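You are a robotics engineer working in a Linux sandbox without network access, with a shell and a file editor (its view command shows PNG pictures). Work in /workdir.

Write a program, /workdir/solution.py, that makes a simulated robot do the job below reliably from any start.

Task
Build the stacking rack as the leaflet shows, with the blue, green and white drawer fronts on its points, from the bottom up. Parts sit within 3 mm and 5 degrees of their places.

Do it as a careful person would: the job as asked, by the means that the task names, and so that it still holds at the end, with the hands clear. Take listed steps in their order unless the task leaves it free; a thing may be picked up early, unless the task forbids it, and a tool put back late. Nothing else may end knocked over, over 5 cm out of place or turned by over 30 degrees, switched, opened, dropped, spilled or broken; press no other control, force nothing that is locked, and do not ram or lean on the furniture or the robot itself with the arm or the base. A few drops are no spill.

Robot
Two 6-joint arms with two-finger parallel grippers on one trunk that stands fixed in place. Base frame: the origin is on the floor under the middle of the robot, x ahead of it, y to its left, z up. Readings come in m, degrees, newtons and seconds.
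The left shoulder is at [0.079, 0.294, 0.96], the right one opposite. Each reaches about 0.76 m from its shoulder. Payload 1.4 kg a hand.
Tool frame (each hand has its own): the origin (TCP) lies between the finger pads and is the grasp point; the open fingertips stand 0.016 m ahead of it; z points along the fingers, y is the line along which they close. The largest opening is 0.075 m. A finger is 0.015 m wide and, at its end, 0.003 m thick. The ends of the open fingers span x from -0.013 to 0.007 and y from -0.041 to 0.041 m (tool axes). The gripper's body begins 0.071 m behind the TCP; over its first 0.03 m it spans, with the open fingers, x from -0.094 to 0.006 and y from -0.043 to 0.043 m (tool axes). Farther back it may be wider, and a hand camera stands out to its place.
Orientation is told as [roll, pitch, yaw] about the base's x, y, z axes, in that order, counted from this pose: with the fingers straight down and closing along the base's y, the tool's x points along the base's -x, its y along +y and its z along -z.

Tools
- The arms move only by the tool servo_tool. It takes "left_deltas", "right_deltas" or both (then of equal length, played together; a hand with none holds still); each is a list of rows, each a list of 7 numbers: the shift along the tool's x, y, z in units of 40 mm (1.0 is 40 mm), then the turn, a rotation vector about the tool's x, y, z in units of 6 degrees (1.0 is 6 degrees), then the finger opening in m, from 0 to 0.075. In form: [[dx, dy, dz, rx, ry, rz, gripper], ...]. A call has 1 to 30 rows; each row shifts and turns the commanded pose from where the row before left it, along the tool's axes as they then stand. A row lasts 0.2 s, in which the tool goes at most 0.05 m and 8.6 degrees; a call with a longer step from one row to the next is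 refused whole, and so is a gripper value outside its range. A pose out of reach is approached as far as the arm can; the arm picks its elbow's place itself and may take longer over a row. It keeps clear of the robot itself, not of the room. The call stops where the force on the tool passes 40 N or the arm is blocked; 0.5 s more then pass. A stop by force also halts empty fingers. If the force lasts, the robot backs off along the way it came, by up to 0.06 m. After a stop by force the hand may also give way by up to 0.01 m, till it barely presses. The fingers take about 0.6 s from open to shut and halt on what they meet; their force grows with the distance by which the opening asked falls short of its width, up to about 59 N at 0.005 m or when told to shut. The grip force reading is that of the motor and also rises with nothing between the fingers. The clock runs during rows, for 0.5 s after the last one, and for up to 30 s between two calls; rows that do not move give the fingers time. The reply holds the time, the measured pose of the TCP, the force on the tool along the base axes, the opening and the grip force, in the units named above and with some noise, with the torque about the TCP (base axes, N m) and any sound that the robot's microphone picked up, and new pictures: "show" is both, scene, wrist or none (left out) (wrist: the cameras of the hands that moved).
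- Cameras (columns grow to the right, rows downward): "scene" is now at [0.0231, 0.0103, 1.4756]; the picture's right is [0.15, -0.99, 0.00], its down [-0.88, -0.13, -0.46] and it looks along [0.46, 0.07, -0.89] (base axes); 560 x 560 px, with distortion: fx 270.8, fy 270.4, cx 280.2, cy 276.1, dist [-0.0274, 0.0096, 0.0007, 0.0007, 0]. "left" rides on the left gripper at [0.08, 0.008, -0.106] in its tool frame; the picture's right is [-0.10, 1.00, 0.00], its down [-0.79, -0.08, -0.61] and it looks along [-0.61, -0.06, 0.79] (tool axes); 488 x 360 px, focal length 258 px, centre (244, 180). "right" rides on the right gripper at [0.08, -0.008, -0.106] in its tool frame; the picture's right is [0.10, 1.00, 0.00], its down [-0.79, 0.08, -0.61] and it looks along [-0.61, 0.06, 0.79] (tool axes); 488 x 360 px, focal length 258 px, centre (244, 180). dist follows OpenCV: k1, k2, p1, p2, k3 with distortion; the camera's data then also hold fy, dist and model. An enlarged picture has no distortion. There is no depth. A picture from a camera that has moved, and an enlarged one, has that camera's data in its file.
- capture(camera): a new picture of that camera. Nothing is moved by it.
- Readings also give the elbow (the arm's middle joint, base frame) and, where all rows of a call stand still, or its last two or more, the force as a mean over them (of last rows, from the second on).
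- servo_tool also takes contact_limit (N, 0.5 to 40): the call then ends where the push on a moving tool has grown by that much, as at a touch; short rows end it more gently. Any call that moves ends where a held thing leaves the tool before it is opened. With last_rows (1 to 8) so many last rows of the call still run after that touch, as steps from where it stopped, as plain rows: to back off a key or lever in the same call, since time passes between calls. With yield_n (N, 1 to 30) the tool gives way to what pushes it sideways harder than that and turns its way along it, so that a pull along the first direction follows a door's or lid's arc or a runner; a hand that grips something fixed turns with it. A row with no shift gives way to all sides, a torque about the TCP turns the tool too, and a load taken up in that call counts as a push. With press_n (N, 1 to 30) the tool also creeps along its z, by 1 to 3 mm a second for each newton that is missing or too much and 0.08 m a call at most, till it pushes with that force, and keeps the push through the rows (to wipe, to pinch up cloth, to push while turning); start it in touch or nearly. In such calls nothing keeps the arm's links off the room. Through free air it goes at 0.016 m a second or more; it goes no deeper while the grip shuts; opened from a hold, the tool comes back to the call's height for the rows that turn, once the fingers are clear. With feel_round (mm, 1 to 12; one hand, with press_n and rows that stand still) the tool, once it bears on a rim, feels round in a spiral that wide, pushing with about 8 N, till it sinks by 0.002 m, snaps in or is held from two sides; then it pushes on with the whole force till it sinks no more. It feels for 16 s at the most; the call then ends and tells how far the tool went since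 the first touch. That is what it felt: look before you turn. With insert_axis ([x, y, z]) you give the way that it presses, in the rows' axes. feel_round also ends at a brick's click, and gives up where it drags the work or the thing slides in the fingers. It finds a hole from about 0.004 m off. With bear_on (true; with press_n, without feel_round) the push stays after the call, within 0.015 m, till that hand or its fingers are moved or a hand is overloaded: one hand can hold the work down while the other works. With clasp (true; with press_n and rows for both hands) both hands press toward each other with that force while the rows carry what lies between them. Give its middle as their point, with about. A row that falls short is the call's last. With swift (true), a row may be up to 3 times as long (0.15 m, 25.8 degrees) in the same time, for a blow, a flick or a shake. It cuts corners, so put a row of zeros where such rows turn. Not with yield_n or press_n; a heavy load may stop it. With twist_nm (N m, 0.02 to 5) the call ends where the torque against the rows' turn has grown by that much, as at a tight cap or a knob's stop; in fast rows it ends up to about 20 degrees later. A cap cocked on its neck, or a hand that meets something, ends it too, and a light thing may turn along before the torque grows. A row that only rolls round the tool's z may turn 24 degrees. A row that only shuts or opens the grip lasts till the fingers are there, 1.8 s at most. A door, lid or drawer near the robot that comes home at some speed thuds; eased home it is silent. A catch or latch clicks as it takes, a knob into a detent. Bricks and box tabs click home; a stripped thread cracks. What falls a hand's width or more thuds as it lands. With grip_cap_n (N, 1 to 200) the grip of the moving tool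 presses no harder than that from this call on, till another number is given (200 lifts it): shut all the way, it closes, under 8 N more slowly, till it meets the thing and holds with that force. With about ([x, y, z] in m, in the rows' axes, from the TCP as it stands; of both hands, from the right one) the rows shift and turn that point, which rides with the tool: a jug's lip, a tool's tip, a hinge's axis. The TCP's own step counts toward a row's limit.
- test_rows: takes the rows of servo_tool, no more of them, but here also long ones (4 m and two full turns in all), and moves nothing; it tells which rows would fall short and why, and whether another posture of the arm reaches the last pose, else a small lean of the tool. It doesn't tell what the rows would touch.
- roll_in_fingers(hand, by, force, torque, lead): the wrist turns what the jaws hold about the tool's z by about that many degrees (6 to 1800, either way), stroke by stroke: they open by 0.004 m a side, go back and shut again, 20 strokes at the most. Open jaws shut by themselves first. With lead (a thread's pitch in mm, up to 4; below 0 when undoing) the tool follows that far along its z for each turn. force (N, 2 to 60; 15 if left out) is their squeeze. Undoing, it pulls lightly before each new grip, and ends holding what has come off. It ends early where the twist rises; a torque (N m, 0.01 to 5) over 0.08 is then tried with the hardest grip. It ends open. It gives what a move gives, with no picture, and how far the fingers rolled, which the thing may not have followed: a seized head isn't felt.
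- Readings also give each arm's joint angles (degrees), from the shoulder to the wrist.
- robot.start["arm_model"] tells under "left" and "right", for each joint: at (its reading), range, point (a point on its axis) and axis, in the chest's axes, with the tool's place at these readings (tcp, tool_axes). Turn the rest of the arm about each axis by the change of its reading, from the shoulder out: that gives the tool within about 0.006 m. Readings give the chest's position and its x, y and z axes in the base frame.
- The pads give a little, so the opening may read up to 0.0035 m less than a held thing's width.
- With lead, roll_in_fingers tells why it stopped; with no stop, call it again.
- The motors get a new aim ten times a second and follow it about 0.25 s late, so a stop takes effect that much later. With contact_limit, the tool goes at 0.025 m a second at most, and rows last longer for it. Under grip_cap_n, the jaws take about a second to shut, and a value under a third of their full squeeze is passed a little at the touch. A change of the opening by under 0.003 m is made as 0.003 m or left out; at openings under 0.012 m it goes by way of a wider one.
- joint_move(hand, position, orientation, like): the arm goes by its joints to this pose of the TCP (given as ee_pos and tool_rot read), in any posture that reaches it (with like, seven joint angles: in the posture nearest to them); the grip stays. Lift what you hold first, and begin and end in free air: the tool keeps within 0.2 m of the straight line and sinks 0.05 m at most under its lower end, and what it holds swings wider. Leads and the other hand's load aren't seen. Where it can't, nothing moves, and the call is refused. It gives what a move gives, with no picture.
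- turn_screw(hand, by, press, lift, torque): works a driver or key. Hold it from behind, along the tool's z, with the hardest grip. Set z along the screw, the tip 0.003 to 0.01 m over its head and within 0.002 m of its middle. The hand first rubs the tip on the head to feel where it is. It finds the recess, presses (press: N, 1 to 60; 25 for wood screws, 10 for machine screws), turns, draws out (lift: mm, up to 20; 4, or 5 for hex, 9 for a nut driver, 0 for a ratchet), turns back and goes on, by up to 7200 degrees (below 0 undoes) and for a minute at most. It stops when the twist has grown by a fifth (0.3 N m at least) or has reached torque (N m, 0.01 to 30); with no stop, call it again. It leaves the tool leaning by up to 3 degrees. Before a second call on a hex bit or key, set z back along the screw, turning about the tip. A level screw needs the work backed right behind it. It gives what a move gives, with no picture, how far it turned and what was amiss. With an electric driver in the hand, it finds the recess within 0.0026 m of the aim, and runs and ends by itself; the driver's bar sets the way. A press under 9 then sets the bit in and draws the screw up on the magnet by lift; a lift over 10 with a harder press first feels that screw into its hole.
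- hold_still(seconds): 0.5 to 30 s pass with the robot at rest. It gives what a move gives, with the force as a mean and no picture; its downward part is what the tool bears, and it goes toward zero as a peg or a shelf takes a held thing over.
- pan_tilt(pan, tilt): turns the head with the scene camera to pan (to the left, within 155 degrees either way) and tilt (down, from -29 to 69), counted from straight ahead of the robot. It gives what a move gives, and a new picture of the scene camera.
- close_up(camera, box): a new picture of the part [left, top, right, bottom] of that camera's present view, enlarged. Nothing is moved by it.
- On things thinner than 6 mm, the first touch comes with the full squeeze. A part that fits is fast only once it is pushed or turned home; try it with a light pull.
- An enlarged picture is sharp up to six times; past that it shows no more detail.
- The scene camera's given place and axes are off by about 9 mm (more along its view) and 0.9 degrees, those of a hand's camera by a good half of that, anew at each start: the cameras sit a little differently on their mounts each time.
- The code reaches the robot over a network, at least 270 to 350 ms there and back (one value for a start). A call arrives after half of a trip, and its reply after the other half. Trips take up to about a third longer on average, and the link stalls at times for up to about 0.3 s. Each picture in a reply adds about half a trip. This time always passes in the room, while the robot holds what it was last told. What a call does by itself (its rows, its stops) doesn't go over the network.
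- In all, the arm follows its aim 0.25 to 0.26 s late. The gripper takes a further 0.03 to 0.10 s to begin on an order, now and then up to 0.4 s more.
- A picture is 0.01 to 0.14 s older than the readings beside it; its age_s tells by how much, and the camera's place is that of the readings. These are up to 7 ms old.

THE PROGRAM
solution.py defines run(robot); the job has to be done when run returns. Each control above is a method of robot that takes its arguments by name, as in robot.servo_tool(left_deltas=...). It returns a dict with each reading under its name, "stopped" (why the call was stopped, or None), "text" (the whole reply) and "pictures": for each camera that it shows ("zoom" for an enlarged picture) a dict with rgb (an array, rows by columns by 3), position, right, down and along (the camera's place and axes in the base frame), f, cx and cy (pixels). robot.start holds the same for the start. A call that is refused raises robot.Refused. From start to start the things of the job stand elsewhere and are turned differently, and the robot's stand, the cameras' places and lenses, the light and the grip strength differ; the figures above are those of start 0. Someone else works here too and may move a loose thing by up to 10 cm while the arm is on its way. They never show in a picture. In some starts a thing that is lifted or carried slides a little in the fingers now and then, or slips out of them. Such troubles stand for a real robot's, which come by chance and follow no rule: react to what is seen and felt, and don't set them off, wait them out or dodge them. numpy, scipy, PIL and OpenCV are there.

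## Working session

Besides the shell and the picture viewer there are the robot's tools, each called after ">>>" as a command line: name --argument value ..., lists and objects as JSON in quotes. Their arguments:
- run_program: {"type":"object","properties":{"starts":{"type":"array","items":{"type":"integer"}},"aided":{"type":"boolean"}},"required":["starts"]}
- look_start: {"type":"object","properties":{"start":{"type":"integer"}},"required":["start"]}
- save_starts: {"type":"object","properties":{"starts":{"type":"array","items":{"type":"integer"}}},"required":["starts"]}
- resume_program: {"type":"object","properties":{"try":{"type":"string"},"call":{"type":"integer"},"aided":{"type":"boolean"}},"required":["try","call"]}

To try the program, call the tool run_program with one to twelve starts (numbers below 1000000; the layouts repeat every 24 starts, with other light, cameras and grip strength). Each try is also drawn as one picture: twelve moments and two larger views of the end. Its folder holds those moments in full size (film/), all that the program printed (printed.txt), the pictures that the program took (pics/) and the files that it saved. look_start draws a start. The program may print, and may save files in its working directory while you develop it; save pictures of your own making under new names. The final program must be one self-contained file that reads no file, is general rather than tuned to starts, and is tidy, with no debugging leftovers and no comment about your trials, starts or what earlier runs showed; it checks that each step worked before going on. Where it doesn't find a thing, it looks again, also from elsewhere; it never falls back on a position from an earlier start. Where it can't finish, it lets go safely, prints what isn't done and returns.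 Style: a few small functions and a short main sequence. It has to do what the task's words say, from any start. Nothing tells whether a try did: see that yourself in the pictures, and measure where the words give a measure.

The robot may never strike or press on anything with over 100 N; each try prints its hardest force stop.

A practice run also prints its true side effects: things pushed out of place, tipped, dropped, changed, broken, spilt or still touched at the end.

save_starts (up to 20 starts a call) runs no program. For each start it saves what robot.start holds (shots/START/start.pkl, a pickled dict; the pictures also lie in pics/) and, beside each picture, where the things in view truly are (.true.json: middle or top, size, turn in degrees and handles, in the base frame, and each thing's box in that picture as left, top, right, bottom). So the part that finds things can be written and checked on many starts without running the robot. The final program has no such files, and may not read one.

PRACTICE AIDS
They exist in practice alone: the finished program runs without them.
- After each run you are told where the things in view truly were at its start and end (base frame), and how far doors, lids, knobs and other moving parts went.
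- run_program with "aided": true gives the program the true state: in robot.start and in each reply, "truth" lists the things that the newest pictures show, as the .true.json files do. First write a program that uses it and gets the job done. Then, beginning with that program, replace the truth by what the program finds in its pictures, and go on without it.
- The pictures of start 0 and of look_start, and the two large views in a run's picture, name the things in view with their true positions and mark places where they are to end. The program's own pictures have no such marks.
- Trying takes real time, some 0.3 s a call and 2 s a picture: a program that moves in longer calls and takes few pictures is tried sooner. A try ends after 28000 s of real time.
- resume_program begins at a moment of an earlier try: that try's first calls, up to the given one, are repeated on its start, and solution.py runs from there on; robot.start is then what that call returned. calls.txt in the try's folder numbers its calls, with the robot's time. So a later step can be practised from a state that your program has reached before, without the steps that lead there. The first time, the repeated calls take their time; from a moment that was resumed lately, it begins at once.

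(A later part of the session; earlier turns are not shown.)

```bash
cd /workdir/src; cat j_*.py
```

```text
# ---------------------------------------------------------------- the job

# Postures for learning an arm's errors: turn aside, distance, height, pitch, side tilt, roll.
SIGHTS = [(0, 0.30, 0.24, 0, 0, 0), (-20, 0.38, 0.19, 10, 15, 45), (20, 0.38, 0.19, 10, -15, -45),
          (0, 0.48, 0.17, 25, 0, 0), (0, 0.28, 0.15, 20, 0, 0)]
SURE = 0.7          # the share of a part's edges that has to match for it to be surely in its place
HANDY = 1.2         # the cost of the hardest seat, up to which the base stands well


class Job:
    """Decides what to do next. Each move's method does one thing, and gives True once nothing is left to do."""

    def __init__(self, robot):
        self.robot, self.world, self.head = robot, World(), None
        self.arms = [Arm(robot, self.world, side) for side in ('left', 'right')]
        self.base, self.site = self.world.base, None
        self.groups = leaflet()
        self.steps = list(dict.fromkeys(step for group in self.groups for step in group))
        self.random, self.failures = np.random.default_rng(0), 0

    # Looking

    def park(self, *but):
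        for arm in self.arms:
            if arm not in but and np.abs(arm.q - arm.home).max() > 8 * DEG:
                arm.travel(arm.home)

    def head_view(self):
        self.park()
        picture = mosaic(self.robot, 'scene', (0, 185, 370), (90, 275), 190, 190)
        self.head = self.head or Frame(self.world.belief, None, camera_pose(picture), spread(9, 9, 15, 1, 1, 1))
        return View(picture, self.head)

    def survey(self, latest=()):
        """Checks the loose and the latest fitted parts with the head, and seeks those that are not in their places."""
        world, view = self.world, self.head_view()
        doubts = {part: part.doubt(4 * UNSURE) for part in world.loose() if part.parent is self.base}
        doubts.update({part: part.doubt(RAISED) for part in latest if not part.slides()})
        shares = world.observe(view, doubts=doubts, limit=2)
        if shares.get(self.base, 1) < SURE:
            detect_rack(world, view)
            shares = world.observe(view, doubts=doubts, limit=2)
        unsure = [part for part in (*world.loose(), *latest) if shares.get(part, 1) < SURE]
        for part in unsure:
            part.found = False
        detect(world, view, LOOKS)
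        for part in unsure:
            part.found = part.found or shares[part] > 0.4
            part.step = part.step if part.found else None
        for part in world.parts:
            part.misses = 0

    def sight(self, arm, ahead, distance, height, pitch, tilt=0, roll=0):
        """Takes the hand to a place over the table, and takes a picture there."""
        pose = (shift(*arm.linkage.hub[:2], self.world.table.pose()[2, 3] + height) @ turn(2, ahead)
                @ shift(distance) @ turn(1, np.pi - pitch * DEG) @ turn(0, tilt * DEG) @ turn(2, roll * DEG))
        self.park(arm)
        return arm.travel(arm.nearest(pose), show=True)

    def prepare(self):
        """Maps the table, and looks at the parts from several postures, which tells the arms' and cameras' errors."""
        world = self.world
        self.robot.pan_tilt(pan=12, tilt=57)
        view = self.head_view()
        detect(world, view, [name for name in LOOKS if name != 'post'])
        if not world.known():
            raise Trouble('no parts are to be seen')
        for _ in range(3):
            map_table(world, view)
            detect(world, view, LOOKS)
        for arm in self.arms[::-1]:
            places = np.array([part.pose()[:2, 3] for part in world.known()]) - arm.linkage.hub[:2]
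            ahead = bearing((places / norm(places)[:, None] ** 4).sum(0))
            for aside, *posture in SIGHTS:
                arm.look(self.sight(arm, ahead + aside * DEG, *posture), limit=0.7)
        if world.missing():
            self.seek()
        return True

    def seek(self):
        """Looks for the missing parts from elsewhere, with the hands' cameras."""
        for arm, ahead, pitch in itertools.product(self.arms, (-35, 0, 35), (-15, 15)):
            if self.world.missing():
                with contextlib.suppress(Trouble):
                    self.sight(arm, (ahead + self.random.uniform(-12, 12)) * DEG, 0.36, 0.29, pitch)
                    view = View(mosaic(self.robot, arm.side, (0, 240), (0, 130), 248, 183), arm.camera)
                    self.world.observe(view, arm.fingers(), limit=0.7)
                    detect(self.world, view, LOOKS, arm.fingers())

    # Weighing the choices

    def scene(self, part, keep=()):
        """Everything but the part; loose parts can be put aside unless they are to be kept."""
        movable = self.world.loose(part, *keep)
        return Scene(self.world, [other.placed() for other in self.world.known(part, *movable)], movable)

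    def rack_pose(self):
        return self.base.pose() if self.site is None else self.site

    def rack(self, last):
        """The rack as it will stand when that step's turn has come."""
        earlier = self.steps[:self.steps.index(last)]
        return [(self.base.shape, self.rack_pose()), *((SHAPES[step.kind], self.rack_pose() @ step.seat) for step in earlier)]

    def last_step(self, part):
        return [step for step in self.steps if step.name == part.name][-1]

    def picks(self, part, scene, grips=None):
        """The costs of taking the part; after failures they are shuffled a little, so that other ways get tried."""
        costs = grip_costs(self.arms, grips or GRIPS[part.kind], part.pose(), scene, taking=True)
        return costs + 0.6 * min(self.failures, 4) * self.random.random(costs.shape)

    def seat_costs(self, step, scene):
        pose = shift(z=step.descent.drop) @ self.rack_pose() @ step.seat
        return grip_costs(self.arms, GRIPS[step.kind], pose, scene, rise=step.descent.rise, gape=step.descent.gape)

    def find_spot(self, part, grips, picks, avoid=NO_BALLS, step=None):
        """The best place on the table for the part: the cost of getting it there and onward, the pose, the hold."""
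        step = step or self.last_step(part)
        others = [other.placed() for other in self.world.known(part)]
        now, later = Scene(self.world, others), Scene(self.world, others + self.rack(step))
        seats = np.minimum(self.seat_costs(step, Scene(self.world, self.rack(step))).min(1, keepdims=True), ASIDE + 2)
        spots, gaps = free_spots(self.world, part.shape, later.fixed, avoid, self.random)

        def costs(i, now=None, later=None):
            there = grip_costs(self.arms, grips, spots[i], now, useful=picks.min(1)).min(-2, keepdims=True)
            onward = (grip_costs(self.arms, GRIPS[part.kind], spots[i], later, taking=True) + seats).min()
            return picks + there + onward + 3 * np.exp(-gaps[i] / 0.015)

        rough = np.array([costs(i).min() for i in range(len(spots))])
        best = np.inf, None, None
        for i in np.argsort(rough)[:60]:
            if rough[i] < best[0] - 0.4:
                hold = Hold(self.arms, grips, costs(i, now, later))
                best = min(best, (hold.cost, spots[i], hold), key=lambda option: option[0])
        return best

    def plan_pull(self, rail, scene):
        """The best way to rake the rail into reach: cost, hold on the tie, tie, point, heading, way, space."""
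        shares, pulls = np.linspace(0, 1, 5), []
        for arm, point in itertools.product(self.arms, np.outer(POINTS, X[:2]) * MM):
            out = (rail.pose() @ shift(*point))[:2, 3] - arm.linkage.hub[:2]
            for aside, length in itertools.product((-60, -30, 0, 30, 60), (0.05, 0.1, 0.16)) if norm(out) < 0.85 else ():
                way = -length * turn(2, bearing(out) + aside * DEG)[:3, 0]
                poses = np.array([trail(rail.pose(), point, way, slowness)[2::2] for slowness in (0.11, 0.3)])
                swept = ground(rail.shape, poses.reshape(-1, 4, 4), 10 * MM)
                cost = scene.ground_cost(swept) + 5 * length + abs(aside) / 90
                if np.isfinite(cost):
                    cost += np.mean([min(grip_costs(self.arms, GRIPS['rail'], pose, scene, True).min(), 3 * ASIDE)
                                     for pose in poses[:, -1]])
                    pulls.append((cost, arm, point, bearing(out), way, swept))
        best = (np.inf,)
        for tie in (part for part in self.world.loose() if part.kind == 'tie'):
            picks = self.picks(tie, self.scene(tie, [rail]), RAKES)
            rest = Scene(self.world, scene.placed, [part for part in scene.movable if part is not tie])
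            for cost, arm, point, ahead, way, swept in sorted(pulls, key=lambda option: option[0]):
                for heading in ahead + np.array([0, -25, 25]) * DEG if cost + picks.min() < best[0] else ():
                    ties = shift(*np.outer(way, shares)) @ hook_pose(rail.pose(), point, heading)
                    held = place_balls(ties, tie.shape.ground + [0, 0, 0, 3 * MM])
                    costs = grip_costs(self.arms, RAKES, ties, rest)[:, :, :1].max(0) + picks
                    costs[1 - self.arms.index(arm)] = np.inf
                    hold = Hold(self.arms, RAKES, costs + cost + rest.ground_cost(held.reshape(-1, 4)))
                    if hold.cost < best[0]:
                        space = np.r_[swept, held.reshape(-1, 4), hold.space(ties @ hold.turn)]
                        best = hold.cost, hold, tie, point, heading, way, space
        return best

    def plan_site(self):
        """The best way to pull the base by a pin to where its seats are in easy reach: cost, path, hold, space."""
        start, scene, grips = self.base.pose(), self.scene(self.base), GRIPS['base']
        ways = np.outer(np.geomspace(0.03, 0.3, 10), turn(2, np.arange(0, 360, 15) * DEG)[:, :3, 0]).reshape(-1, 3)
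        picks, best = self.picks(self.base, scene), (np.inf,)
        for pin in np.array(PINS) * MM:
            at_pin = np.where(norm((grips.turns[:, None] @ grips.poses)[..., :2, 3] - pin) < MM, picks, np.inf)
            paths = trail(start, pin, ways, 0.22)
            costs = np.array([scene.ground_cost(ground(self.base.shape, path[1:], 14 * MM)) for path in paths]) / 2
            free = np.isfinite(costs)
            sites = self.site_costs(paths[free, -2:]).max(1)
            costs[free] += 8 * norm(ways[free]) + 2 * sites + 2 * (sites > HANDY)
            for i in np.argsort(costs)[:30]:
                if costs[i] + at_pin.min() < best[0] - 0.2:
                    along = grip_costs(self.arms, grips, paths[i, 2::3], scene, useful=at_pin.min(1)).max(0)
                    hold = Hold(self.arms, grips, costs[i] + at_pin + along)
                    if hold.cost < best[0]:
                        space = np.r_[hold.space(paths[i]), ground(self.base.shape, paths[i, 1:], 14 * MM)]
                        best = hold.cost, paths[i], hold, space
        return best

    def site_costs(self, sites):
        """How awkward the hardest of the top seats is, for each pose of the base; failing all else, nearer is better."""
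        worst = 0
        for step in self.steps[-5:]:
            grips = GRIPS[step.kind]
            costs = grip_costs(self.arms[:1], grips, sites @ step.seat, useful=[np.where(grips.costs < 1.5, 0, np.inf)],
                               rise=step.descent.above + 8 * MM)
            worst = np.maximum(worst, (costs + grips.costs).min((-3, -2, -1)))
        return np.minimum(worst, 15 * norm(sites[..., :2, 3] - self.arms[0].linkage.hub[:2]))

    # Moves

    def clear(self, scene, space, keep, avoid=NO_BALLS):
        """Puts aside one of the parts that stand in the space. Gives True if there was none."""
        blockers = scene.blockers(space)
        if blockers:
            part = min(blockers, key=lambda part: self.picks(part, self.scene(part, keep)).min())
            self.put_aside(part, keep, np.r_[avoid, space])
        return not blockers

    def put_aside(self, part, keep=(), avoid=NO_BALLS, step=None):
        scene = self.scene(part, keep)
        picks = self.picks(part, scene)
        if not np.isfinite(picks.min()):
            return self.rake(part, keep, avoid)
        cost, spot, hold = self.find_spot(part, GRIPS[part.kind], picks, avoid, step)
        if not np.isfinite(cost):
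            raise Trouble(f'there is no room to put the {part.name} aside')
        if self.clear(scene, hold.entry_space(part.pose()), (*keep, part), avoid):
            self.park(hold.arm)
            take(hold, part)
            set_down(hold.arm, spot)

    def lay_down(self, arm, avoid=NO_BALLS):
        """Puts what the arm holds on the best free spot."""
        part = arm.held
        grips = Grips(part.kind, len(GRIPS[part.kind].turns), [(invert(part.local), np.eye(4)[None], arm.width, arm.width, 0.0)])
        picks = np.where([[[other is arm]] for other in self.arms], 0, np.inf)
        cost, spot, _ = self.find_spot(part, grips, picks, avoid)
        if not np.isfinite(cost):
            raise Trouble(f'there is no room to put the {part.name} down')
        set_down(arm, spot)

    def rake(self, rail, keep=(), avoid=NO_BALLS):
        """Pulls a rail that is out of reach nearer, with a tie for a hook."""
        plan = self.plan_pull(rail, self.scene(rail, keep)) if rail.kind == 'rail' else (np.inf,)
        if not np.isfinite(plan[0]):
            raise Trouble(f'a {rail.name} is out of reach')
        _, hold, tie, point, heading, way, space = plan
        if self.clear(self.scene(tie, (*keep, rail)), np.r_[space, hold.entry_space(tie.pose())], (*keep, rail, tie), avoid):
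            self.park(hold.arm)
            take(hold, tie)
            pull(hold.arm, rail, point, heading, way)
            self.lay_down(hold.arm, np.r_[avoid, space])

    def move_base(self):
        """Slides the base to where the arm reaches all of its seats."""
        self.site = None
        if not self.base.found:
            self.seek()
        if not self.base.found:
            raise Trouble('the base is not to be seen')
        if self.site_costs(self.base.pose()) < HANDY + 0.3:
            return True
        plan = self.plan_site()
        if not np.isfinite(plan[0]):
            raise Trouble('the base cannot be brought into reach')
        _, path, hold, space = plan
        self.site = path[-1]
        if self.clear(self.scene(self.base), space, ()):
            self.park(hold.arm)
            drag(hold, self.base, path)

    def cut_off(self, part):
        """Whether the growing rack will stand in the way of fetching the part."""
        scene = Scene(self.world, self.rack(self.last_step(part)))
        return (grip_costs(self.arms, GRIPS[part.kind], part.pose(), scene, taking=True).min() > ASIDE
                and (part.kind != 'rail' or self.plan_pull(part, scene)[0] > 2.5 * ASIDE))

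    def rescue(self):
        """Moves a part away that the growing rack would cut off."""
        part = next(filter(self.cut_off, self.world.loose()), None)
        return part is None or self.put_aside(part)

    def fit(self, group):
        """Works toward the group's next step: its front first, then the farthest."""
        left = [step for step in group if not step.done()]
        if not left:
            return self.inspect(group)
        far = {step: norm((self.base.pose() @ step.seat)[:2, 3] - self.arms[0].linkage.hub[:2]) for step in left}
        step = max(left, key=lambda step: (step.kind == 'front', far[step]))
        stock = [part for part in self.world.loose() if part.name == step.name]
        if not stock:
            self.seek()
            raise Trouble(f'a {step.name} was not to be seen')
        grips, options = GRIPS[step.kind], []
        later = Scene(self.world, self.rack(self.last_step(stock[0])))
        for part in stock:
            scene = self.scene(part)
            picks, seats = self.picks(part, scene), self.seat_costs(step, scene)
            hold = Hold(self.arms, grips, picks + seats.min(1, keepdims=True))
            urgent = grip_costs(self.arms, grips, part.pose(), later, taking=True).min() > ASIDE
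            cost = min(hold.cost, picks.min() + ASIDE + 1.5) - 2 * urgent
            options.append((cost, part, scene, hold, Hold(self.arms, grips, hold.only(seats)), picks.min()))
        cost, part, scene, hold, seated, pick = min(options, key=lambda option: option[0])
        if not np.isfinite(cost):
            return self.rake(min(stock, key=lambda part: min(norm(part.pose()[:2, 3] - arm.linkage.hub[:2]) for arm in self.arms)))
        if hold.cost > pick + ASIDE + 1.5:
            return self.put_aside(part, step=step)
        seat = shift(z=step.descent.drop) @ self.base.pose() @ step.seat
        space = np.r_[hold.entry_space(part.pose()), seated.space(seat, step.descent.gape), ground(part.shape, seat[None], 0)]
        if self.clear(scene, space, (part,)):
            self.park(hold.arm)
            take(hold, part)
            self.mount(hold.arm, step)

    def mount(self, arm, step):
        """Puts the held part on the rack."""
        part = arm.held
        self.world.belief.loosen(self.base, spread(0.4, 0.4, 0, 0, 0, 0.15))
        seat = put(arm, self.base, step.seat, step.descent)
        release(arm, self.base, seat, RESTING if step.kind == 'front' else UNSURE, step.descent.gape)
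        self.settle(part, step)
        self.failures = 0

    def settle(self, part, step):
        """Presses a part down if it hangs on its pins, and counts it as fitted if it then sits right."""
        def seat():
            seats = self.base.pose() @ step.seat @ GRIPS[step.kind].turns
            return seats[norm((seats - part.pose())[:, :3, 0]).argmin()]

        step.tries += 1
        aside, height = misfit(part, seat())
        if part.kind in ('rail', 'tie') and aside < 3 * MM and 2 * MM < height < step.descent.above - 8 * MM:
            hold = Hold(self.arms, PRESSES, self.picks(part, self.scene(part, self.world.parts), PRESSES))
            if np.isfinite(hold.cost):
                self.park(hold.arm)
                press(hold, part, seat())
                aside, height = misfit(part, seat())
        if aside > 5 * MM or height > 2.5 * MM:
            raise Trouble(f'the {part.name} does not sit right')
        if part.kind != 'front':
            part.attach(self.base, seat(), PINNED, seat())
        step.part, part.step = part, step

    def inspect(self, group):
        """Measures the group's parts with the head. A front that is off its seat counts as loose again."""
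        for step in group:
            self.world.belief.loosen(step.part, RESTING * (step.kind == 'front'))
        self.survey([step.part for step in group])
        off = [step for step in group if step.done()
               and norm((invert(step.seat) @ step.part.local)[:3, 3]) > min(1.5 + 0.3 * step.tries, 2.7) * MM]
        for step in off:
            step.part.step = None
        for step in off:
            if step.kind != 'front':
                self.settle(step.part, step)
        return not off and all(step.done() for step in group)

    def recover(self):
        """Frees the hands after a move that failed."""
        for arm in self.arms:
            if arm.held:
                arm.grip(0.0)
            if arm.held and arm.width < 5 * MM:
                arm.held.found, arm.held = False, None
            if np.abs(arm.q - arm.home).max() > 8 * DEG:
                arm.rise(0.04)
            if arm.held:
                self.lay_down(arm)

    def repeat(self, move, *arguments):
        """Makes the move until nothing is left for it to do; after a failure it frees the hands and looks again."""
        failed = False
        for _ in range(40):
            try:
                if failed:
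                    self.recover()
                if self.head and (failed or any(part.misses > 1 or not part.found for part in self.world.parts if not part.step)):
                    self.survey()
                failed = False
                if move(*arguments):
                    return
            except (Trouble, self.robot.Refused) as trouble:
                print(f'Trouble: {trouble}.')
                failed, self.failures = True, self.failures + 1
                if self.failures > 10:
                    break
        raise Trouble('the work makes no headway')

    def build(self):
        if not any(step.done() for step in self.steps):
            self.repeat(self.move_base)
        for group in self.groups:
            if not all(step.done() for step in group):
                if group is not self.groups[0]:
                    self.repeat(self.rescue)
                self.repeat(self.fit, group)

    def finish(self):
        """Frees the hands, draws them back, and tells what is not done."""
        if any(arm.held for arm in self.arms):
            with contextlib.suppress(Trouble, self.robot.Refused):
                self.recover()
        with contextlib.suppress(Trouble, self.robot.Refused):
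            for arm in self.arms:
                if arm.held:
                    let_go(arm)
            self.park()
        left = [step.name for step in self.steps if not step.done()]
        print('Not fitted: ' + ', '.join(left) + '.' if left else 'The rack is built.')


def run(robot):
    job = Job(robot)
    try:
        job.repeat(job.prepare)
        job.build()
    except Trouble as trouble:
        print(f'Giving up: {trouble}.')
    finally:
        job.finish()
```

```bash
cd /workdir/dev; ls; cat ed.py build.py hooks.py full.py sm.sh; cat sim.py | head -120
```

```text
aims.py
an1.py
an10.py
an11.py
an12.py
an13.py
an14.py
an15.py
an16.py
an17.py
an2.py
an3.py
an4.py
an5.py
an6.py
an7.py
an8.py
an9.py
base_exp.py
build.py
cal1.py
cal2.py
cal3.py
cal4.py
calls.py
dbgroute.py
dims.py
dims2.py
e1.py
e2.py
e3.py
e4.py
e5.py
ed.py
fake.py
fit0.py
fric.py
full.py
hooks.py
jt.py
kin.py
layout.pkl
lib.py
maps.npz
meas.py
meas2.py
mont.py
off.py
ortho.py
plot.py
pre.py
reach.py
relayout.py
replay.py
sim.py
sites.py
sm.sh
stiff.py
t1.py
t2.py
tr.py
x1.py
x2.py
x3.py
x4.py
x5.py
x6.py
x7.py
def sub(f,a,b,n=1):
    import glob
    p=glob.glob(f'/workdir/src/{f}_*.py')[0]; s=open(p).read()
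    assert s.count(a)>=1,(f,a[:60]); assert n==0 or s.count(a)==n,(f,s.count(a),a[:60]); open(p,'w').write(s.replace(a,b))
def swap(f,start,end,new):
    """replaces from the start marker up to (not including) the end marker; end None = end of file"""
    import glob
    p=glob.glob(f'/workdir/src/{f}_*.py')[0]; s=open(p).read(); i=s.index(start); j=len(s) if end is None else s.index(end,i+1)
    open(p,'w').write(s[:i]+new+s[j:])
import sys
from lib import source
s=source()
for f in sys.argv[1:]: s+=open('/workdir/dev/'+f).read()
open('/workdir/solution.py','w').write(s)


# ======================= development hooks
import pickle as _pk, time as _tm, os as _os, traceback as _tb
np.set_printoptions(precision=2, suppress=True, linewidth=200)
_LOG = open('dev.log', 'w') if not globals().get('REPLAY') else None
def log(*a):
    print('[%d]' % Rec.n, *a, file=_LOG, flush=True)
class Rec:
    n = 0; seen = {}
    def __init__(s, robot):
        s._r = robot; s.start = robot.start; s.Refused = robot.Refused; s.truth = robot.start.get('truth')
        s._f = open('calls.pkl', 'wb') if not globals().get('REPLAY') else None
        s._save('start', {}, robot.start); Rec.me = s
    def _save(s, name, k, r):
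        if s._f:
            r = dict(r)
            if 'pictures' in r: r['pictures'] = {c: {a: b for a, b in p.items() if a != 'rgb'} for c, p in r['pictures'].items()}
            _pk.dump((name, k, r), s._f); s._f.flush()
    def __getattr__(s, name):
        def f(**k):
            r = getattr(s._r, name)(**k); Rec.n += 1; s._save(name, k, r); s.last = r
            if r.get('truth'):
                s.truth = r['truth']
                for o in s.truth: Rec.seen[o['name'].split()[0 if 'front' in o['name'] else -1]] = o.get('centre')
            if r.get('stopped') or 'sound' in r.get('text', ''): log('STOP/SOUND', r.get('stopped'), [l for l in r['text'].split('\n') if 'sound' in l])
            return r
        return f
_observe = World.observe
def observe(self, view, balls=NO_BALLS, doubts=(), limit=0.5):
    before = view.camera.pose(); held = [p for p in self.known() if isinstance(p.parent, Arm)]; hb = [p.local for p in held]
    out = _observe(self, view, balls, doubts, limit); d = to_step(invert(before) @ view.camera.pose())
    log('  see cam%.1fmm/%.2f' % (norm(d[:3]) / MM, norm(d[3:]) / DEG), ' '.join('%s%s:%.2f' % ('*' * (p in doubts), tag(p), s) for p, s in out.items()),
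        *['inhand %s' % (to_step(invert(b) @ p.local) / [MM, MM, MM, DEG, DEG, DEG]).round(1) for p, b in zip(held, hb)])
    if globals().get('ON_VIEW'): ON_VIEW(self, view, balls, out)
    return out
World.observe = observe
def tag(p): return p.name[:2] + str(p.slot.start // 6 - 1)
class _P(_pk.Pickler):
    def persistent_id(s, o):
        if isinstance(o, type) and globals().get(o.__name__) is o: return o.__name__
        if isinstance(o, Rec): return 'ROBOT'
class _U(_pk.Unpickler):
    def persistent_load(s, i): return getattr(Rec, 'me', None) if i == 'ROBOT' else globals()[i]
def snapshot(job):
    if not globals().get('REPLAY'):
        _os.makedirs('snap', exist_ok=True)
        with open('snap/%04d.pkl' % (Rec.n + Rec.base), 'wb') as f: _P(f).dump(job)
def restore(path):
    with open(path, 'rb') as f: return _U(f).load()
Rec.base = 0
def _say(name,text):
    f=globals()[name]
    def g(*a,**k):
        log('>>',name,text(*a,**k),'t=%.0f'%Rec.me.last.get('time',0) if hasattr(Rec.me,'_r') and 'last' in vars(Rec.me) else ''); return f(*a,**k)
    globals()[name]=g
def _pitch(T): return np.degrees(np.arccos(-T[2,2]))
_say('clasp',lambda hold,part:'%s %s cost %.1f skew %d pitch %.0f at %s grip %s head %.0f'%(hold.arm.side,tag(part),hold.cost,hold.span>hold.width,_pitch(part.pose()@hold.pose),part.pose()[:3,3].round(3),(hold.grips.poses[hold.row][:3,3]/MM).round(),bearing(hold.pose[:,1])/DEG%180-90))
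_say('put',lambda arm,frame,seat,*a,**k:'%s %s'%(tag(arm.held),(frame.pose()@seat)[:3,3].round(3)))
_say('pull',lambda arm,rail,p,h,way:'%s %s %s'%(tag(rail),p,way))
_say('drag',lambda hold,part,P:(lambda goal:'%s %d'%((goal-part.pose())[:3,3],(bearing(goal[:,0])-bearing(part.pose()[:,0]))/DEG))(P[-1]))
_say('press',lambda hold,part,seat:tag(part))
_say('release',lambda arm,*a,**k:'width %.1f'%(arm.width/MM))
_say('detect_rack',lambda *a:'')
_misfit=misfit
def misfit(part,seat):
    out=_misfit(part,seat); log('  misfit %.1f %.1f'%(out[0]/MM,out[1]/MM)); return out
_print=print
def print(*a,**k):
    if 'file' not in k: log('!!',*a); a=('[%d]'%Rec.n,*a)
    _print(*a,**k)
def _snap(name):
    f=getattr(Job,name)
    def g(self,*a,**k):
        if name in('fit','move_base','rescue'): snapshot(self)
        log('==',name,'done',sum(s.done() for s in self.steps))
        if name=='inspect': _fronts(self,'wrist')
        out=f(self,*a,**k)
        if name=='inspect': _fronts(self,'head'); log('  offs',*['%s %s'%(tag(s.part),((invert(s.seat)@s.part.local)[:3,3]/MM).round(1)) for s in a[0]],out)
        if name=='survey' and self.world.missing(): log('MISSING',*map(tag,self.world.missing()))
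        return out
    setattr(Job,name,g)
def _fronts(job,what):
    p=[s.part for s in job.steps if s.kind=='front' and s.part]
    if not p or p[-1].parent is not job.base: return
    p=p[-1]; t=Rec.seen; k=p.name.split()[0]; s=''
    if k in t and 'base' in t: s='true %s'%((np.array(t[k])-t['base'])@job.base.pose()[:3,:2]*1000).round(1)
    log('FRONT',what,tag(p),(p.local[:2,3]/MM).round(1),s)
for _n in ('inspect','fit','move_base','rescue','survey','seek'): _snap(_n)
_run=run
RESUME=None
def run(robot):
    robot=Rec(robot)
    try:
        if RESUME:
            job=restore(RESUME); Rec.base=int(RESUME[-8:-4])
            try: globals().get('PRELUDE',lambda job:0)(job); job.build()
            finally: job.finish()
        else: _run(robot)
    except Exception:
        log(_tb.format_exc()); print('CRASH',_tb.format_exc()[-200:])
    finally:
        log('END calls',Rec.n,'cpu %.0f'%_tm.process_time())
#!/bin/bash
# short story of runs
for d in /workdir/runs/$1; do echo "=== $(basename $d)"; python3 - $d <<'P'
import sys,re
out=[];n=0
for l in open(sys.argv[1]+'/dev.log'):
    m=re.match(r'\[(\d+)\] (.*)',l)
    if not m: continue
    n,t=m.groups(); w=t.split()
    if w[:2]==['>>','clasp']: out.append('\n'*0+'[%s]%s:%s%s'%(n,w[2][0].upper(),w[3],'s'*int(w[7])))
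    elif w[:2]==['>>','put']: out.append('>'); tries=0
    elif w[:1]==['misfit']: out[-1]+='.'; last=w[1]+'/'+w[2]
    elif w[:2] in(['>>','drag'],['>>','pull'],['>>','press'],['>>','centre']): out.append('[%s]'%n+t[3:].upper().split('T=')[0])
    elif w[:1]==['!!']: out.append('[%s]'%n+t)
    elif w[:2]==['FRONT','head']: out.append('{%s}'%t[11:].replace('  ',' ').replace('[ ','['))
    elif w[:2] in(['==','seek'],['>>','detect_rack']) or w[0]=='MISSING': out.append('[%s]'%n+t[:40])
    elif w[:2]==['==','survey']: out.append('S')
    elif w[0] in('STOP/SOUND','END','FINAL'): out.append('[%s]'%n+t[:150])
print(' '.join(out))
P
done
from off import *
import traceback
def one(G,job,name,pic=True):
    G['EVENTS'].clear(); G['NCALL'][0]=0; ims=[]; t=time.process_time(); G['print']=lambda *a:G['EVENTS'].append('!!'+str(a[0]))
    class R: Refused=KeyError
    job.robot=R; rep=job.repeat
    def repeat(move,*a):
        try: rep(move,*a)
        finally:
            if pic and (move.__name__=='move_base' or move.__name__=='rescue' and sum(s.done() for s in job.steps)==2): ims.append(draw(G,job.world,[] if job.site is None else [(job.base,job.site)]))
    job.repeat=repeat; ok='OK'
    try: job.build()
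    except G['Trouble'] as e: ok='FAIL'
    print(name,ok,'%.0fs'%(time.process_time()-t),sum(s.done() for s in job.steps),'relays',G['EVENTS'].count('>table'),' '.join(G['EVENTS']),flush=True)
    ims.append(draw(G,job.world)); return ims
if __name__=='__main__':
    G=env('fake.py','dbgroute.py'); ims=[]
    for i in map(int,sys.argv[1:]): pickle.dump(one(G,layout(G,i),i),open(f'/tmp/sim{i}.pkl','wb'))
```

```bash
cd /workdir/dev; ./sm.sh '019*' | cut -c1-1800; cat aims.py calls.py
```

```text
=== 019_start120
[20]L:ti4 >.. [31]R:ti5 >.. [44]DRAG [-0.09 -0.03  0.  ] -45  [44]L:ba0 S [77]L:ra10 >... [89]L:ra11 >.... S [107]L:bl1 >... S {bl1 [0. 1.8] true [-0.2 1.4]} [125]L:po14 >... [136]L:po16 >..... [149]L:po15 >... [159]L:po13 >... S {bl1 [-0.2 2. ] true [-0.2 1.4]} [177]L:bl1 >... S {bl1 [-0.4 0.4] true [-0.8 0.6]} [195]L:ra7 >....... [210]L:ra9s >.... S {bl1 [-0.8 0.3] true [-0.8 0.6]} [228]L:gr2 >...... S {gr2 [1.1 2. ] true [1.1 1.5]} [250]L:gr2 >..... S {gr2 [1.3 -0.1] true [0.6 -0.7]} [270]L:po12 >.... [285]!! Trouble: the base is not where it was expected. >... S [301]L:po12 >.... [313]L:po18 > [322]!! Trouble: the base is not where it was expected. >.. S [337]L:po18 >... [349]R:po19 >.... [361]R:po17 >......... S {gr2 [2.3 -0.1] true [2. -0.5]} [387]L:gr2 >... S {gr2 [0.2 -0.8] true [-0. -1.4]} [405]L:ra6s >.... [421]L:ti5 [428]PULL RA8 [0.03 0.  ] [-0.06 -0.08 -0.  ]  >... >.. [439]L:ra8 >.... S {gr2 [0.1 -1. ] true [-0. -1.4]} [458]L:wh3 >..... S {wh3 [0.6 -0.7] } [478]L:ti5 > [486]!! Trouble: the base is not where it was expected. >............................... [560]STOP/SOUND stopped in row 2 (left hand): the force on the tool passed its limit at 40 N (the readings are from after the stop); the commanded pose is  [561]!! Trouble: the left arm was stopped: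 stopped in row 2 (left hand): the force on the tool passed its limit at 40 N (the readings are from after the stop); the commanded pose is now the measured one. >... S [576]L:ti5 >.... [587]!! Trouble: the tie does not sit right. S [595]!! Trouble: a tie is out of reach. S [601]!! Trouble: a tie is out of reach. S [607]!! Trouble: a tie is out of reach. S [613]!! Trouble: a tie is out of reach. S [619]!! Trouble: a tie is out of reach. S [625]!! Trouble: a tie is out of reach. S [631]!! Trouble: a tie is out 
=== 019_start121
[20]L:ti4 >.. [30]DRAG [-0.09 -0.03 -0.  ] 31  [30]L:ba0 S [62]L:ra8 >.... [75]L:ra11 >... S [93]L:bl1 >... S {bl1 [0. -0.2] true [-0.9 0.5]} [110]L:po12 > [117]STOP/SOUND stopped in row 4 (left hand): the held thing left the tool; the commanded pose is now the measured one [] [118]!! Trouble: the left arm was stopped: stopped in row 4 (left hand): the held thing left the tool; the commanded pose is now the measured one. S [128]L:po13 >.... [142]R:po16 >... [155]L:po14 >... [169]R:po15 >.... S {bl1 [-2.3 -0.2] true [0. 0.]} [188]L:bl1 >..... S {bl1 [-0.6 0.1] true [-1.3 -0.4]} [207]!! Trouble: a post is out of reach. S [213]!! Trouble: a post is out of reach. S [219]!! Trouble: a post is out of reach. S [225]!! Trouble: a post is out of reach. S [231]!! Trouble: a post is out of reach. S [237]!! Trouble: a post is out of reach. S [243]!! Trouble: a post is out of reach. S [249]!! Trouble: a post is out of reach. S [255]!! Trouble: a post is out of reach. S [261]!! Trouble: a post is out of reach. S [267]!! Trouble: a post is out of reach. [267]!! Giving up: the work makes no headway. [267]!! Not fitted: rail, rail, green front, post, post, post, post, rail, rail, white front, tie, tie. [267]END calls 267 cpu 46
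=== 019_start122
[20]L:bl1 >.. [31]L:ti4 >.. [41]DRAG [-0.03  0.07 -0.  ] -35  [41]L:ba0 S [73]L:ra6 >.... [86]L:ra10 >.... S [105]L:bl1 >... S {bl1 [0.4 0.3] true [0.6 -0.8]} [122]L:po12 >.... [135]L:po19 >.... [148]L:po13 >... [160]L:po15 >..... S {bl1 [0.5 0.4] true [0.6 -0.8]} [180]L:ra11 >..... [194]L:ra8s >.... S {bl1 [0.1 0.1] true [0.6 -0.8]} [213]L:gr2 >...... S {gr2 [0.6 -0.1] true [0.5 -0.9]} [237]L:po17 >..... [252]L:po18 >.... [267]R:po16 >........ [287]L:po14 >.... S {gr2 [0.3 -0. ] true [0.5 -0.8]} [308]L:ra9s [318]!! Trouble: the fingers missed the rail. S [327]!! Trouble: a rail is out of reach. S [333]!! Trouble: a rail is out of reach. S [339]!! Trouble: a rail is out of reach. S [345]!! Trouble: a rail is out of reach. S [351]!! Trouble: a rail is out of reach. S [357]!! Trouble: a rail is out of reach. S [363]!! Trouble: a rail is out of reach. S [369]!! Trouble: a rail is out of reach. S [375]!! Trouble: a rail is out of reach. S [381]!! Trouble: a rail is out of reach. [381]!! Giving up: the work makes no headway. [381]!! Not fitted: rail, rail, white front, tie, tie. [381]END calls 381 cpu 71
=== 019_start123
[20]L:ti4 >.. [30]DRAG [-0.04  0.04 -0.  ] -27  [30]L:ba0 S [62]L:ra8 >... [73]L:ra11 >... S [90]L:bl1 >... S {bl1 [0.1 0.2] true [0. -0.]} [107]L:po15 >... [118]L:po13 >.... [129]L:po19 >... [139]L:po14 >.... S {bl1 [-0.4 1.8] true [0. -0.]} [158]L:bl1 >... S {bl1 [0.2 2. ] true [0. 2.2]} [175]L:ra9 >... [186]L:ra7 >.... S {bl1 [0.1 1.6] true [0. 2.2]} [206]L:gr2 >.............. [238]!! Trouble: the green front does not go home. >.. S [253]L:gr2 >.... S {gr2 [-0.4 -0.6] true [-0.9 -0.4]} [273]L:po17 >... [284]L:po16 >.... [297]L:po12 >... [309]R:po18 >..... S {gr2 [0.3 0.2] true [-0.9 -0.4]} [330]L:ra10 >.... [343]L:ra6s >... S {gr2 [-0.6 -0.3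] true [-0.9 -0.4]} [361]L:wh3 >..... S {wh3 [-0.3 -0.6] true [180.9 200.2]} [381]L:ti4 >.... [393]L:ti5 >.... [406]PRESS TI5 .. S. [420]PRESS TI5  [421]!! Trouble: the tie is not where it was expected. S [429]L:wh3 > [436]!! Trouble: the base is not where it was expected. >.. S [451]L:wh3 >....... [467]!! Trouble: the base is not where it was expected. >... S [483]L:wh3 >.... [496]!! Trouble: a tie is out of reach. S [504]!! Trouble: a tie is out of reach. S [510]!! Trouble: a tie is out of reach. S [516]!! Trouble: a tie is out of reach. S [522]!! Trouble: a tie is out of reach. S [528]!! Trouble: a tie is out of reach. S [534]!! Trouble: a tie is out of reach. S [540]!! Trouble: a tie is out of reach. S [546]!! Trouble: a tie is out of reach. S [552]!! Trouble: a tie is out of reach. S [558]!! Trouble: a tie is out of reach. [558]!! Giving up: the work makes no headway. [558]!! Not fitted: tie. [558]END calls 558 cpu 68
=== 019_start124
[20]L:ti4 >.. [30]DRAG [-0.06 -0.03  0.  ] 25  [30]L:ba0 S [62]L:ra10 >... [74]L:ra11 >... S [92]L:bl1 >.... S {bl1 [1.2 -0. ] true [1.3 0.4]} [112]L:po13 >... [124]L:po15 >.... [137]L:po12 >.... [149]L:po16 >... S {bl1 [1. -0.2] true [1.4 0.5]} [166]L:ra8 >..... [179]L:ra6 >... S {bl1 [0.7 -0.1] true [1.4 0.5]} [197]L:gr2 >.... S {gr2 [1.2 1.1] true [1.8 1.4]} [216]L:po18 >.... [229]L:po14 >... [241]L:po17 >.... [254]L:po19 >.... S {gr2 [0.9 1.2] true [1.8 1.4]} [272]L:ra7s >.... [285]R:ra9s [288]!! Trouble: the rail is not where it was expected. S [297]R:ra9s > [305]STOP/SOUND stopped in row 6 (right hand): the held thing left the tool; the commanded pose is now the measured one [] [306]!! Trouble: the right arm was stopped: stopped in row 6 (right hand): the held thing left the tool; the commanded pose is now the measured one. S [316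]L:ra9 >.... S {gr2 [1.1 0.9] true [1.8 1.4]} [336]L:wh3 >..... S {wh3 [0.6 1.5] true [0.9 1.8]} [356]L:ti4 >..... [370]!! Trouble: the tie does not sit right. S [378]!! Trouble: a tie is out of reach. S [384]!! Trouble: a tie is out of reach. S [390]!! Trouble: a tie is out of reach. S [396]!! Trouble: a tie is out of reach. S [402]!! Trouble: a tie is out of reach. S [408]!! Trouble: a tie is out of reach. S [414]!! Trouble: a tie is out of reach. S [420]!! Trouble: a tie is out of reach. S [426]!! Trouble: a tie is out of reach. S [432]!! Trouble: a tie is out of reach. [432]!! Giving up: the work makes no headway. [432]!! Not fitted: tie, tie. [432]END calls 432 cpu 54
=== 019_start125
[20]L:ti4 >.. [30]DRAG [-0.03  0.07 -0.  ] -35  [30]L:ba0 S [62]L:ra10 >............... [91]L:ra11 >... S [108]L:bl1 >... S {bl1 [-0.9 0.8] true [-1.2 1.6]} [127]L:po13 >.... [141]L:po15 >.... [155]L:po17 >.... [167]L:po19 >..... S {bl1 [-1.4 1.3] true [-1.2 1.6]} [189]L:bl1 >.... S {bl1 [-0.7 -0.6] true [-0.8 -0.6]} [210]L:ra6 >...... [226]L:ra8 >.... S {bl1 [-0.7 -0.8] true [-0.8 -0.6]} [245]L:gr2 >...... S {gr2 [-0.8 4.9] true [-0.8 4.3]} [266]L:gr2 >.... S {gr2 [0.2 -0.1] true [0. -0.1]} [285]L:po14 >..... [300]L:po12 >.... [313]L:po16 > [321]!! Trouble: the base is not where it was expected. >... S [337]L:po16 >..... [351]L:po18 >.... S {gr2 [0.1 0.1] true [0. -0.]} [374]L:ti4 [381]PULL RA7 [-0.03 -0.  ] [-0.1   0.01 -0.  ]  >...... [390]!! Trouble: the rail is not where it was expected. >... S [405]L:ra7s >..... [419]L:ti4 [425]PULL RA9 [-0.03 -0.  ] [-0.15  0.05 -0.  ]  >... [431]!! Trouble: the rail is not where it was expected. >... S [446]L:ra9s [449]!! Trouble: the rail is not where it was expected. S [458]L:ra9s >... S {gr2 [0. -0.1] true [-0. -0.]} [477]L:wh3 >.... S {wh3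 [0.3 -1.2] } [496]L:ti4 >..... [510]L:ti5 >.... S {wh3 [0.6 -2.5] } [528]L:wh3 >.... S {wh3 [0.3 0.2] } [546]!! The rack is built. [546]END calls 546 cpu 74
=== 019_start126
[20]L:ti4 >.. [30]DRAG [-0.02 -0.05 -0.  ] 27  [30]L:ba0 S [63]L:ra10 >............... [95]L:ra11 >.... S [114]L:bl1 >... S {bl1 [0.3 0.6] true [-0.4 1.3]} [131]L:po13 > [139]!! Trouble: the base is not where it was expected. >.. S [154]L:po13 >...... [170]R:po16 >................ [201]L:po14 >.... [215]L:po15 >.... S {bl1 [0.4 0.9] true [0. 0.]} [234]R:ra8 >.... [248]L:ra6 >... S {bl1 [0.1 0.7] true [0. 0.]} [267]L:gr2 >..... S {gr2 [-0.8 -1.2] true [-1.8 -1.2]} [287]L:po12 >.... [304]R:po17 >.... [315]R:po18 >.. [328]L:po18 >.... [342]R:po19 >.... S {gr2 [-0.8 -1.6] true [-1.8 -1.2]} [363]R:ra9 >.... [379]L:ra7s >.... S {gr2 [-0.7 -1.7] true [-1.8 -1.2]} [401]L:wh3 >.... S {wh3 [0.3 -1. ] } [420]L:ti4 >........ [436]L:ti5 >........ S {wh3 [-1.3 -4.2] } [458]L:wh3 >... S {wh3 [-0.4 0.8] } [476]!! The rack is built. [476]END calls 476 cpu 57
=== 019_start127
[20]L:ti4 >... [31]DRAG [-0.03  0.07  0.  ] -35  [31]L:ba0 S [64]L:ra6 >..... [78]L:ra8 >.... S [96]L:bl1 >.... S {bl1 [-0.5 1.6] true [-1.2 1.6]} [116]L:po13 >.... [129]L:po14 >... [141]L:po12 >.... [152]L:po17 >... S {bl1 [-0.9 2.9] true [-0.6 0.8]} [170]L:bl1 >.... S {bl1 [-0.1 -2.2] true [0.8 0.6]} [188]L:bl1 >.... S {bl1 [-0.4 -1.9] true [0.2 1.4]} [206]L:ra11 >.... [219]L:ra9 >.... S {bl1 [-0.  1.5] true [0.2 1.4]} [239]L:gr2 >.... S {gr2 [1.5 1.4] true [1.5 1.2]} [258]L:gr2 >... S {gr2 [0. 0.6] true [-0.1 0.1]} [276]L:po18 >.... [289]L:po19 >.... [302]L:po16 > [311]!! Trouble: the base is not where it was expected. >.. S [326]L:po16 >.... [340]L:po15 >.... S {gr2 [-0.1 0.8] true [-0.1 0.1]} [360]L:ra10s >.... [376]L:ti4 [384]PULL RA7 [0.03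 0.  ] [-0.1   0.03 -0.  ]  >........ >.. [404]L:ra7 [405]!! Trouble: the way leads out of the left arm's reach. S [414]L:ra7s >.......................................... [478]!! Trouble: the rail does not go home. >....... S [498]L:ra7 >.......................................... [559]!! Trouble: the rail does not go home. >... S [575]L:ra7 >.......................................... [638]!! Trouble: the rail does not go home. >.......................................... [694]!! Trouble: the rail does not go home. >....... S [714]L:ra7 >.......................................... [777]!! Trouble: the rail does not go home. >.......................................... [833]!! Trouble: the rail does not go home. >.... S [851]L:ra7 >.......................................... [912]!! Trouble: the rail does not go home. >....... S [932]L:ra7 >.......................................... [993]!! Trouble: the rail does not go home. [995]!! Trouble: there is no room to put the rail down. [997]!! Trouble: there is no room to put the rail down
=== 019_start128
[20]L:ra7 >............ [51]!! Trouble: the rail does not go home. >.. S [65]DRAG [-0.2   0.11 -0.  ] -55  [65]L:ba0 S [123]L:ra9 [126]!! Trouble: the rail is not where it was expected. S [135]L:ra7 >........ [153]L:ra9 >... S [171]L:bl1 >.... S {bl1 [-0.7 1.2] true [-1.2 1.9]} [189]L:po15 >..... [203]L:po14 >.... [217]L:po13 [218]!! Trouble: the post is not where it was expected. S [227]L:po13 >... [241]L:po16 >... S {bl1 [0. 0.8] true [-1.2 1.9]} [259]L:ra10 >... [272]L:ra8 [275]STOP/SOUND stopped in row 9 (left hand): the force on the tool passed its limit at 40 N (the readings are from after the stop); the commanded pose is  [276]!! Trouble: the left arm was stopped: stopped in row 9 (left hand): the force on the tool passed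 its limit at 40 N (the readings are from after the stop); the commanded pose is now the measured one. S [285]L:ra8 >.... S {bl1 [-0.5 1.4] true [-1.2 2. ]} [307]L:gr2 >... S {gr2 [-0.3 -0.8] true [-0.6 -0.7]} [324]L:po17 > [332]!! Trouble: the base is not where it was expected. >.. S [346]L:po17 > [352]!! Trouble: the base is not where it was expected. > [355]STOP/SOUND stopped in row 25 (left hand): the held thing left the tool; the commanded pose is now the measured one [] [356]!! Trouble: the left arm was stopped: stopped in row 25 (left hand): the held thing left the tool; the commanded pose is now the measured one. S [365]L:po18 > [373]!! Trouble: the base is not where it was expected. >.. S [388]L:po18 >.... [402]R:po19 >.... [416]L:po12 > [424]!! Trouble: the base is not where it was expected. >.. S [439]L:po12 >.... [451]L:po17 > [458]STOP/SOUND stopped in row 5 (left hand): the held thing left the tool; the commanded pose is now the measured one [] [459]!! Trouble: the left arm was stopped: stopped in row 5 (left hand): the held thing l
=== 019_start129
[20]DRAG [-0.02  0.04 -0.  ] 15  [20]L:ba0 S [44]L:ra10 >.... [57]L:ra11 >... S [74]L:bl1 >... S {bl1 [-0.9 1.2] true [-0.5 1.3]} [91]L:po13 >.... [106]R:po18 >..... [120]L:po16 >.... [135]R:po17 >.... S {bl1 [0.4 1.3] true [-0.5 1.4]} [155]L:ra8 >........ [173]R:ra6 >...... S {bl1 [-0.4 1.8] true [-0.5 1.4]} [195]L:gr2 >..... S {gr2 [-0.4 -1.1] true [-0.5 -0.8]} [215]L:po12 > [223]!! Trouble: the base is not where it was expected. >.. S [237]L:po12 > [244]!! Trouble: the base is not where it was expected. >.. S [258]L:po12 > [264]!! Trouble: the base is not where it was expected. >.. S [279]L:po12 > [286]!! Trouble: the base is not where it was expected. >.. S [300]L:po12 >.... [313]R:po19 >.... [327]L:po14 > [335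]!! Trouble: the base is not where it was expected. >... S [350]L:po14 >...... [364]R:po15 >.... S {gr2 [-0.2 -1.1] true [-0.4 -0.8]} [386]R:ra9s >..... [401]R:ti5 [407]PULL RA7 [-0.03 -0.  ] [-0.14 -0.08 -0.  ]  >.. [412]!! Trouble: the rail is not where it was expected. >.. S [427]R:ti5 [434]PULL RA7 [-0.03 -0.  ] [-0.09 -0.05 -0.  ]  >.. [439]!! Trouble: the rail is not where it was expected. >.. S [453]R:ra7 >.... S {gr2 [-0.5 -1.4] true [-0.5 -0.8]} [474]L:wh3 >..... S {wh3 [-1.2 -0.7] } [494]L:ti5 > [503]!! Trouble: the base is not where it was expected. >.. S [517]L:ti5 >.............. [544]!! Trouble: the base is not where it was expected. >... S [559]L:ti5 >.... [572]L:ti4 >..... [585]PRESS TI4 .. S {wh3 [-1.4 0.7] } [600]!! The rack is built. [600]END calls 600 cpu 75
=== 019_start130
[20]L:ti4 [22]!! Trouble: the tie is not where it was expected. S [31]L:ti4 >.. [42]DRAG [-0.05 -0.01 -0.  ] 19  [42]L:ba0 S [74]L:ra10 >........ [93]L:ra8 >... S [111]L:bl1 >.... S {bl1 [-0.5 -0.4] true [-0. 0.]} [130]L:po14 >... [144]R:po12 >.... [158]L:po15 >.... [173]R:po18 >..... S {bl1 [-0.4 0.4] true [-0. 0.]} [194]R:ra7 >... [207]L:ra9 >.... S {bl1 [-0.5 0.2] true [-0. 0.]} [227]L:gr2 >.... S {gr2 [0.3 -1. ] true [0.5 -1.2]} [248]R:po16 > [256]!! Trouble: the base is not where it was expected. >.. S [271]L:po16 >..... [287]R:po19 >................ [320]!! Trouble: the post does not go home. >.. S [335]L:po19 >.... [347]L:po17 > [356]!! Trouble: the base is not where it was expected. >.. S [370]L:po17 >... [381]R:po13 >.... S. {gr2 [0. -1.] true [0.5 -1.2]} S {gr2 [0. -1.] true [0.5 -1.2]} [406]R:ti5 [414]PULL RA11 [-0.03 -0.  ] [-0.08 -0.05 -0.  ]  >... >.... [429]R:ra11 > [437]!! Trouble: the base is not where it was expected. >.. S [451]R:ra11 >....... [468]R:ti5 [475]PULL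 RA6 [0.03 0.  ] [-0.16 -0.04 -0.  ]  >.. >.. [485]R:ra6 >.... S {gr2 [-0.1 -1.2] true [0.5 -1.2]} [507]L:wh3 >.... S {wh3 [-0.7 -0.1] } [526]L:ti4 >......... [547]L:ti5 >.... S {wh3 [-1.8 -1.6] } [567]L:wh3 >... S {wh3 [0.1 -0.4] } [584]!! The rack is built. [584]END calls 584 cpu 92
=== 019_start131
[20]L:ra10 >..... [35]L:ra9 >....... S [59]L:bl1 > [66]STOP/SOUND stopped in row 6 (left hand): the held thing left the tool; the commanded pose is now the measured one [] [67]!! Trouble: the left arm was stopped: stopped in row 6 (left hand): the held thing left the tool; the commanded pose is now the measured one. S [76]L:bl1 >.... S {bl1 [-1.3 -1.5] true [-1. -1.7]} [94]L:bl1 >.... S {bl1 [-0. -0.1] true [0. -0.]} [113]L:po19 >... [126]L:po16 >... [137]L:po15 >...... [151]L:po14 [157]STOP/SOUND stopped in row 9 (left hand): the held thing left the tool; the commanded pose is now the measured one [] [158]!! Trouble: the left arm was stopped: stopped in row 9 (left hand): the held thing left the tool; the commanded pose is now the measured one. S [168]R:po13 >.... S {bl1 [-0.1 0.1] true [-0. 0.]} [188]L:ra11 >........ [206]R:ra7 >... S {bl1 [-0.2 0.2] true [-0. 0.]} [227]L:gr2 >..... S {gr2 [0.2 -1.2] true [0.4 -1.3]} [246]L:po17 >.... [261]R:po12 >..... [275]L:po18 > [286]!! Trouble: the base is not where it was expected. >... S [301]L:po18 >..... [314]R:po14 >.... S {gr2 [3.3 -0.3] true [0.4 -1.3]} [335]L:gr2 >..... S {gr2 [-0.6 0.5] true [0. 0.1]} [354]R:ra6 > [362]STOP/SOUND stopped in row 5 (right hand): the held thing left the tool; the commanded pose is now the measured one [] [363]!! Trouble: the right arm was stopped: stopped in row 5 (right hand): the held thing left the tool; the commanded pose is now the measured one. S [373]MISSING ra6 [373]R:ra8 >... S [394]MISSING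 ra6 [394]== seek done 15 [400]!! Not fitted: rail, white front, tie, tie. [400]!! CRASH tion_base_impl.py", line 4866, in _quantile [400]END calls 400 cpu 48
from replay import *
run=sys.argv[1]; show=list(map(int,sys.argv[2:])); os.environ['UPTO']=str(max(show))
d=glob.glob(f'/workdir/runs/{run}')[0]
src=open(d+'/solution.py').read()+'''
_s=Arm.sense
def _s2(self,r):
    _s(self,r)
    if Rec.n in SHOW: _pp(Rec.n,'aim',(self.linkage.inverse(self.aim)/DEG).round(1),'q',(self.q/DEG).round(1),'lag',(self.lag/DEG).round(1),'d',((self.linkage.forward(self.q)-self.aim)[:3,3]/MM).round(1),r[self.side+'_force'])
Arm.sense=_s2
'''
G={'REPLAY':True,'_pp':print}; exec(compile(src,'s','exec'),G); G['log']=lambda *a:None; G['SHOW']=show; G['_print']=lambda *a,**k:None
try: G['run'](Fake(d))
except End: pass
from replay import *
F=Fake(glob.glob('/workdir/runs/'+sys.argv[1])[0])
for n in map(int,sys.argv[2:]):
    name,k,r=F.calls[n]; s='left' if 'left_deltas' in k or k.get('hand')=='left' else 'right'
    rows=np.array(k.get(s+'_deltas',[[0]*7]))
    print(n,name,s,len(rows),'t',r.get('time'),r.get(s+'_joint angles'),r.get(s+'_ee_pos'),r.get(s+'_tool_rot'),'F',r.get(s+'_force'),'w',r.get(s+'_grip_width'),[p.get('age_s') for p in (r.get('pictures') or {}).values()],r.get('stopped') or '')
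    if os.environ.get('TEXT'): print(r['text'][:900])
    if os.environ.get('ROWS'): print(rows.round(2))
```

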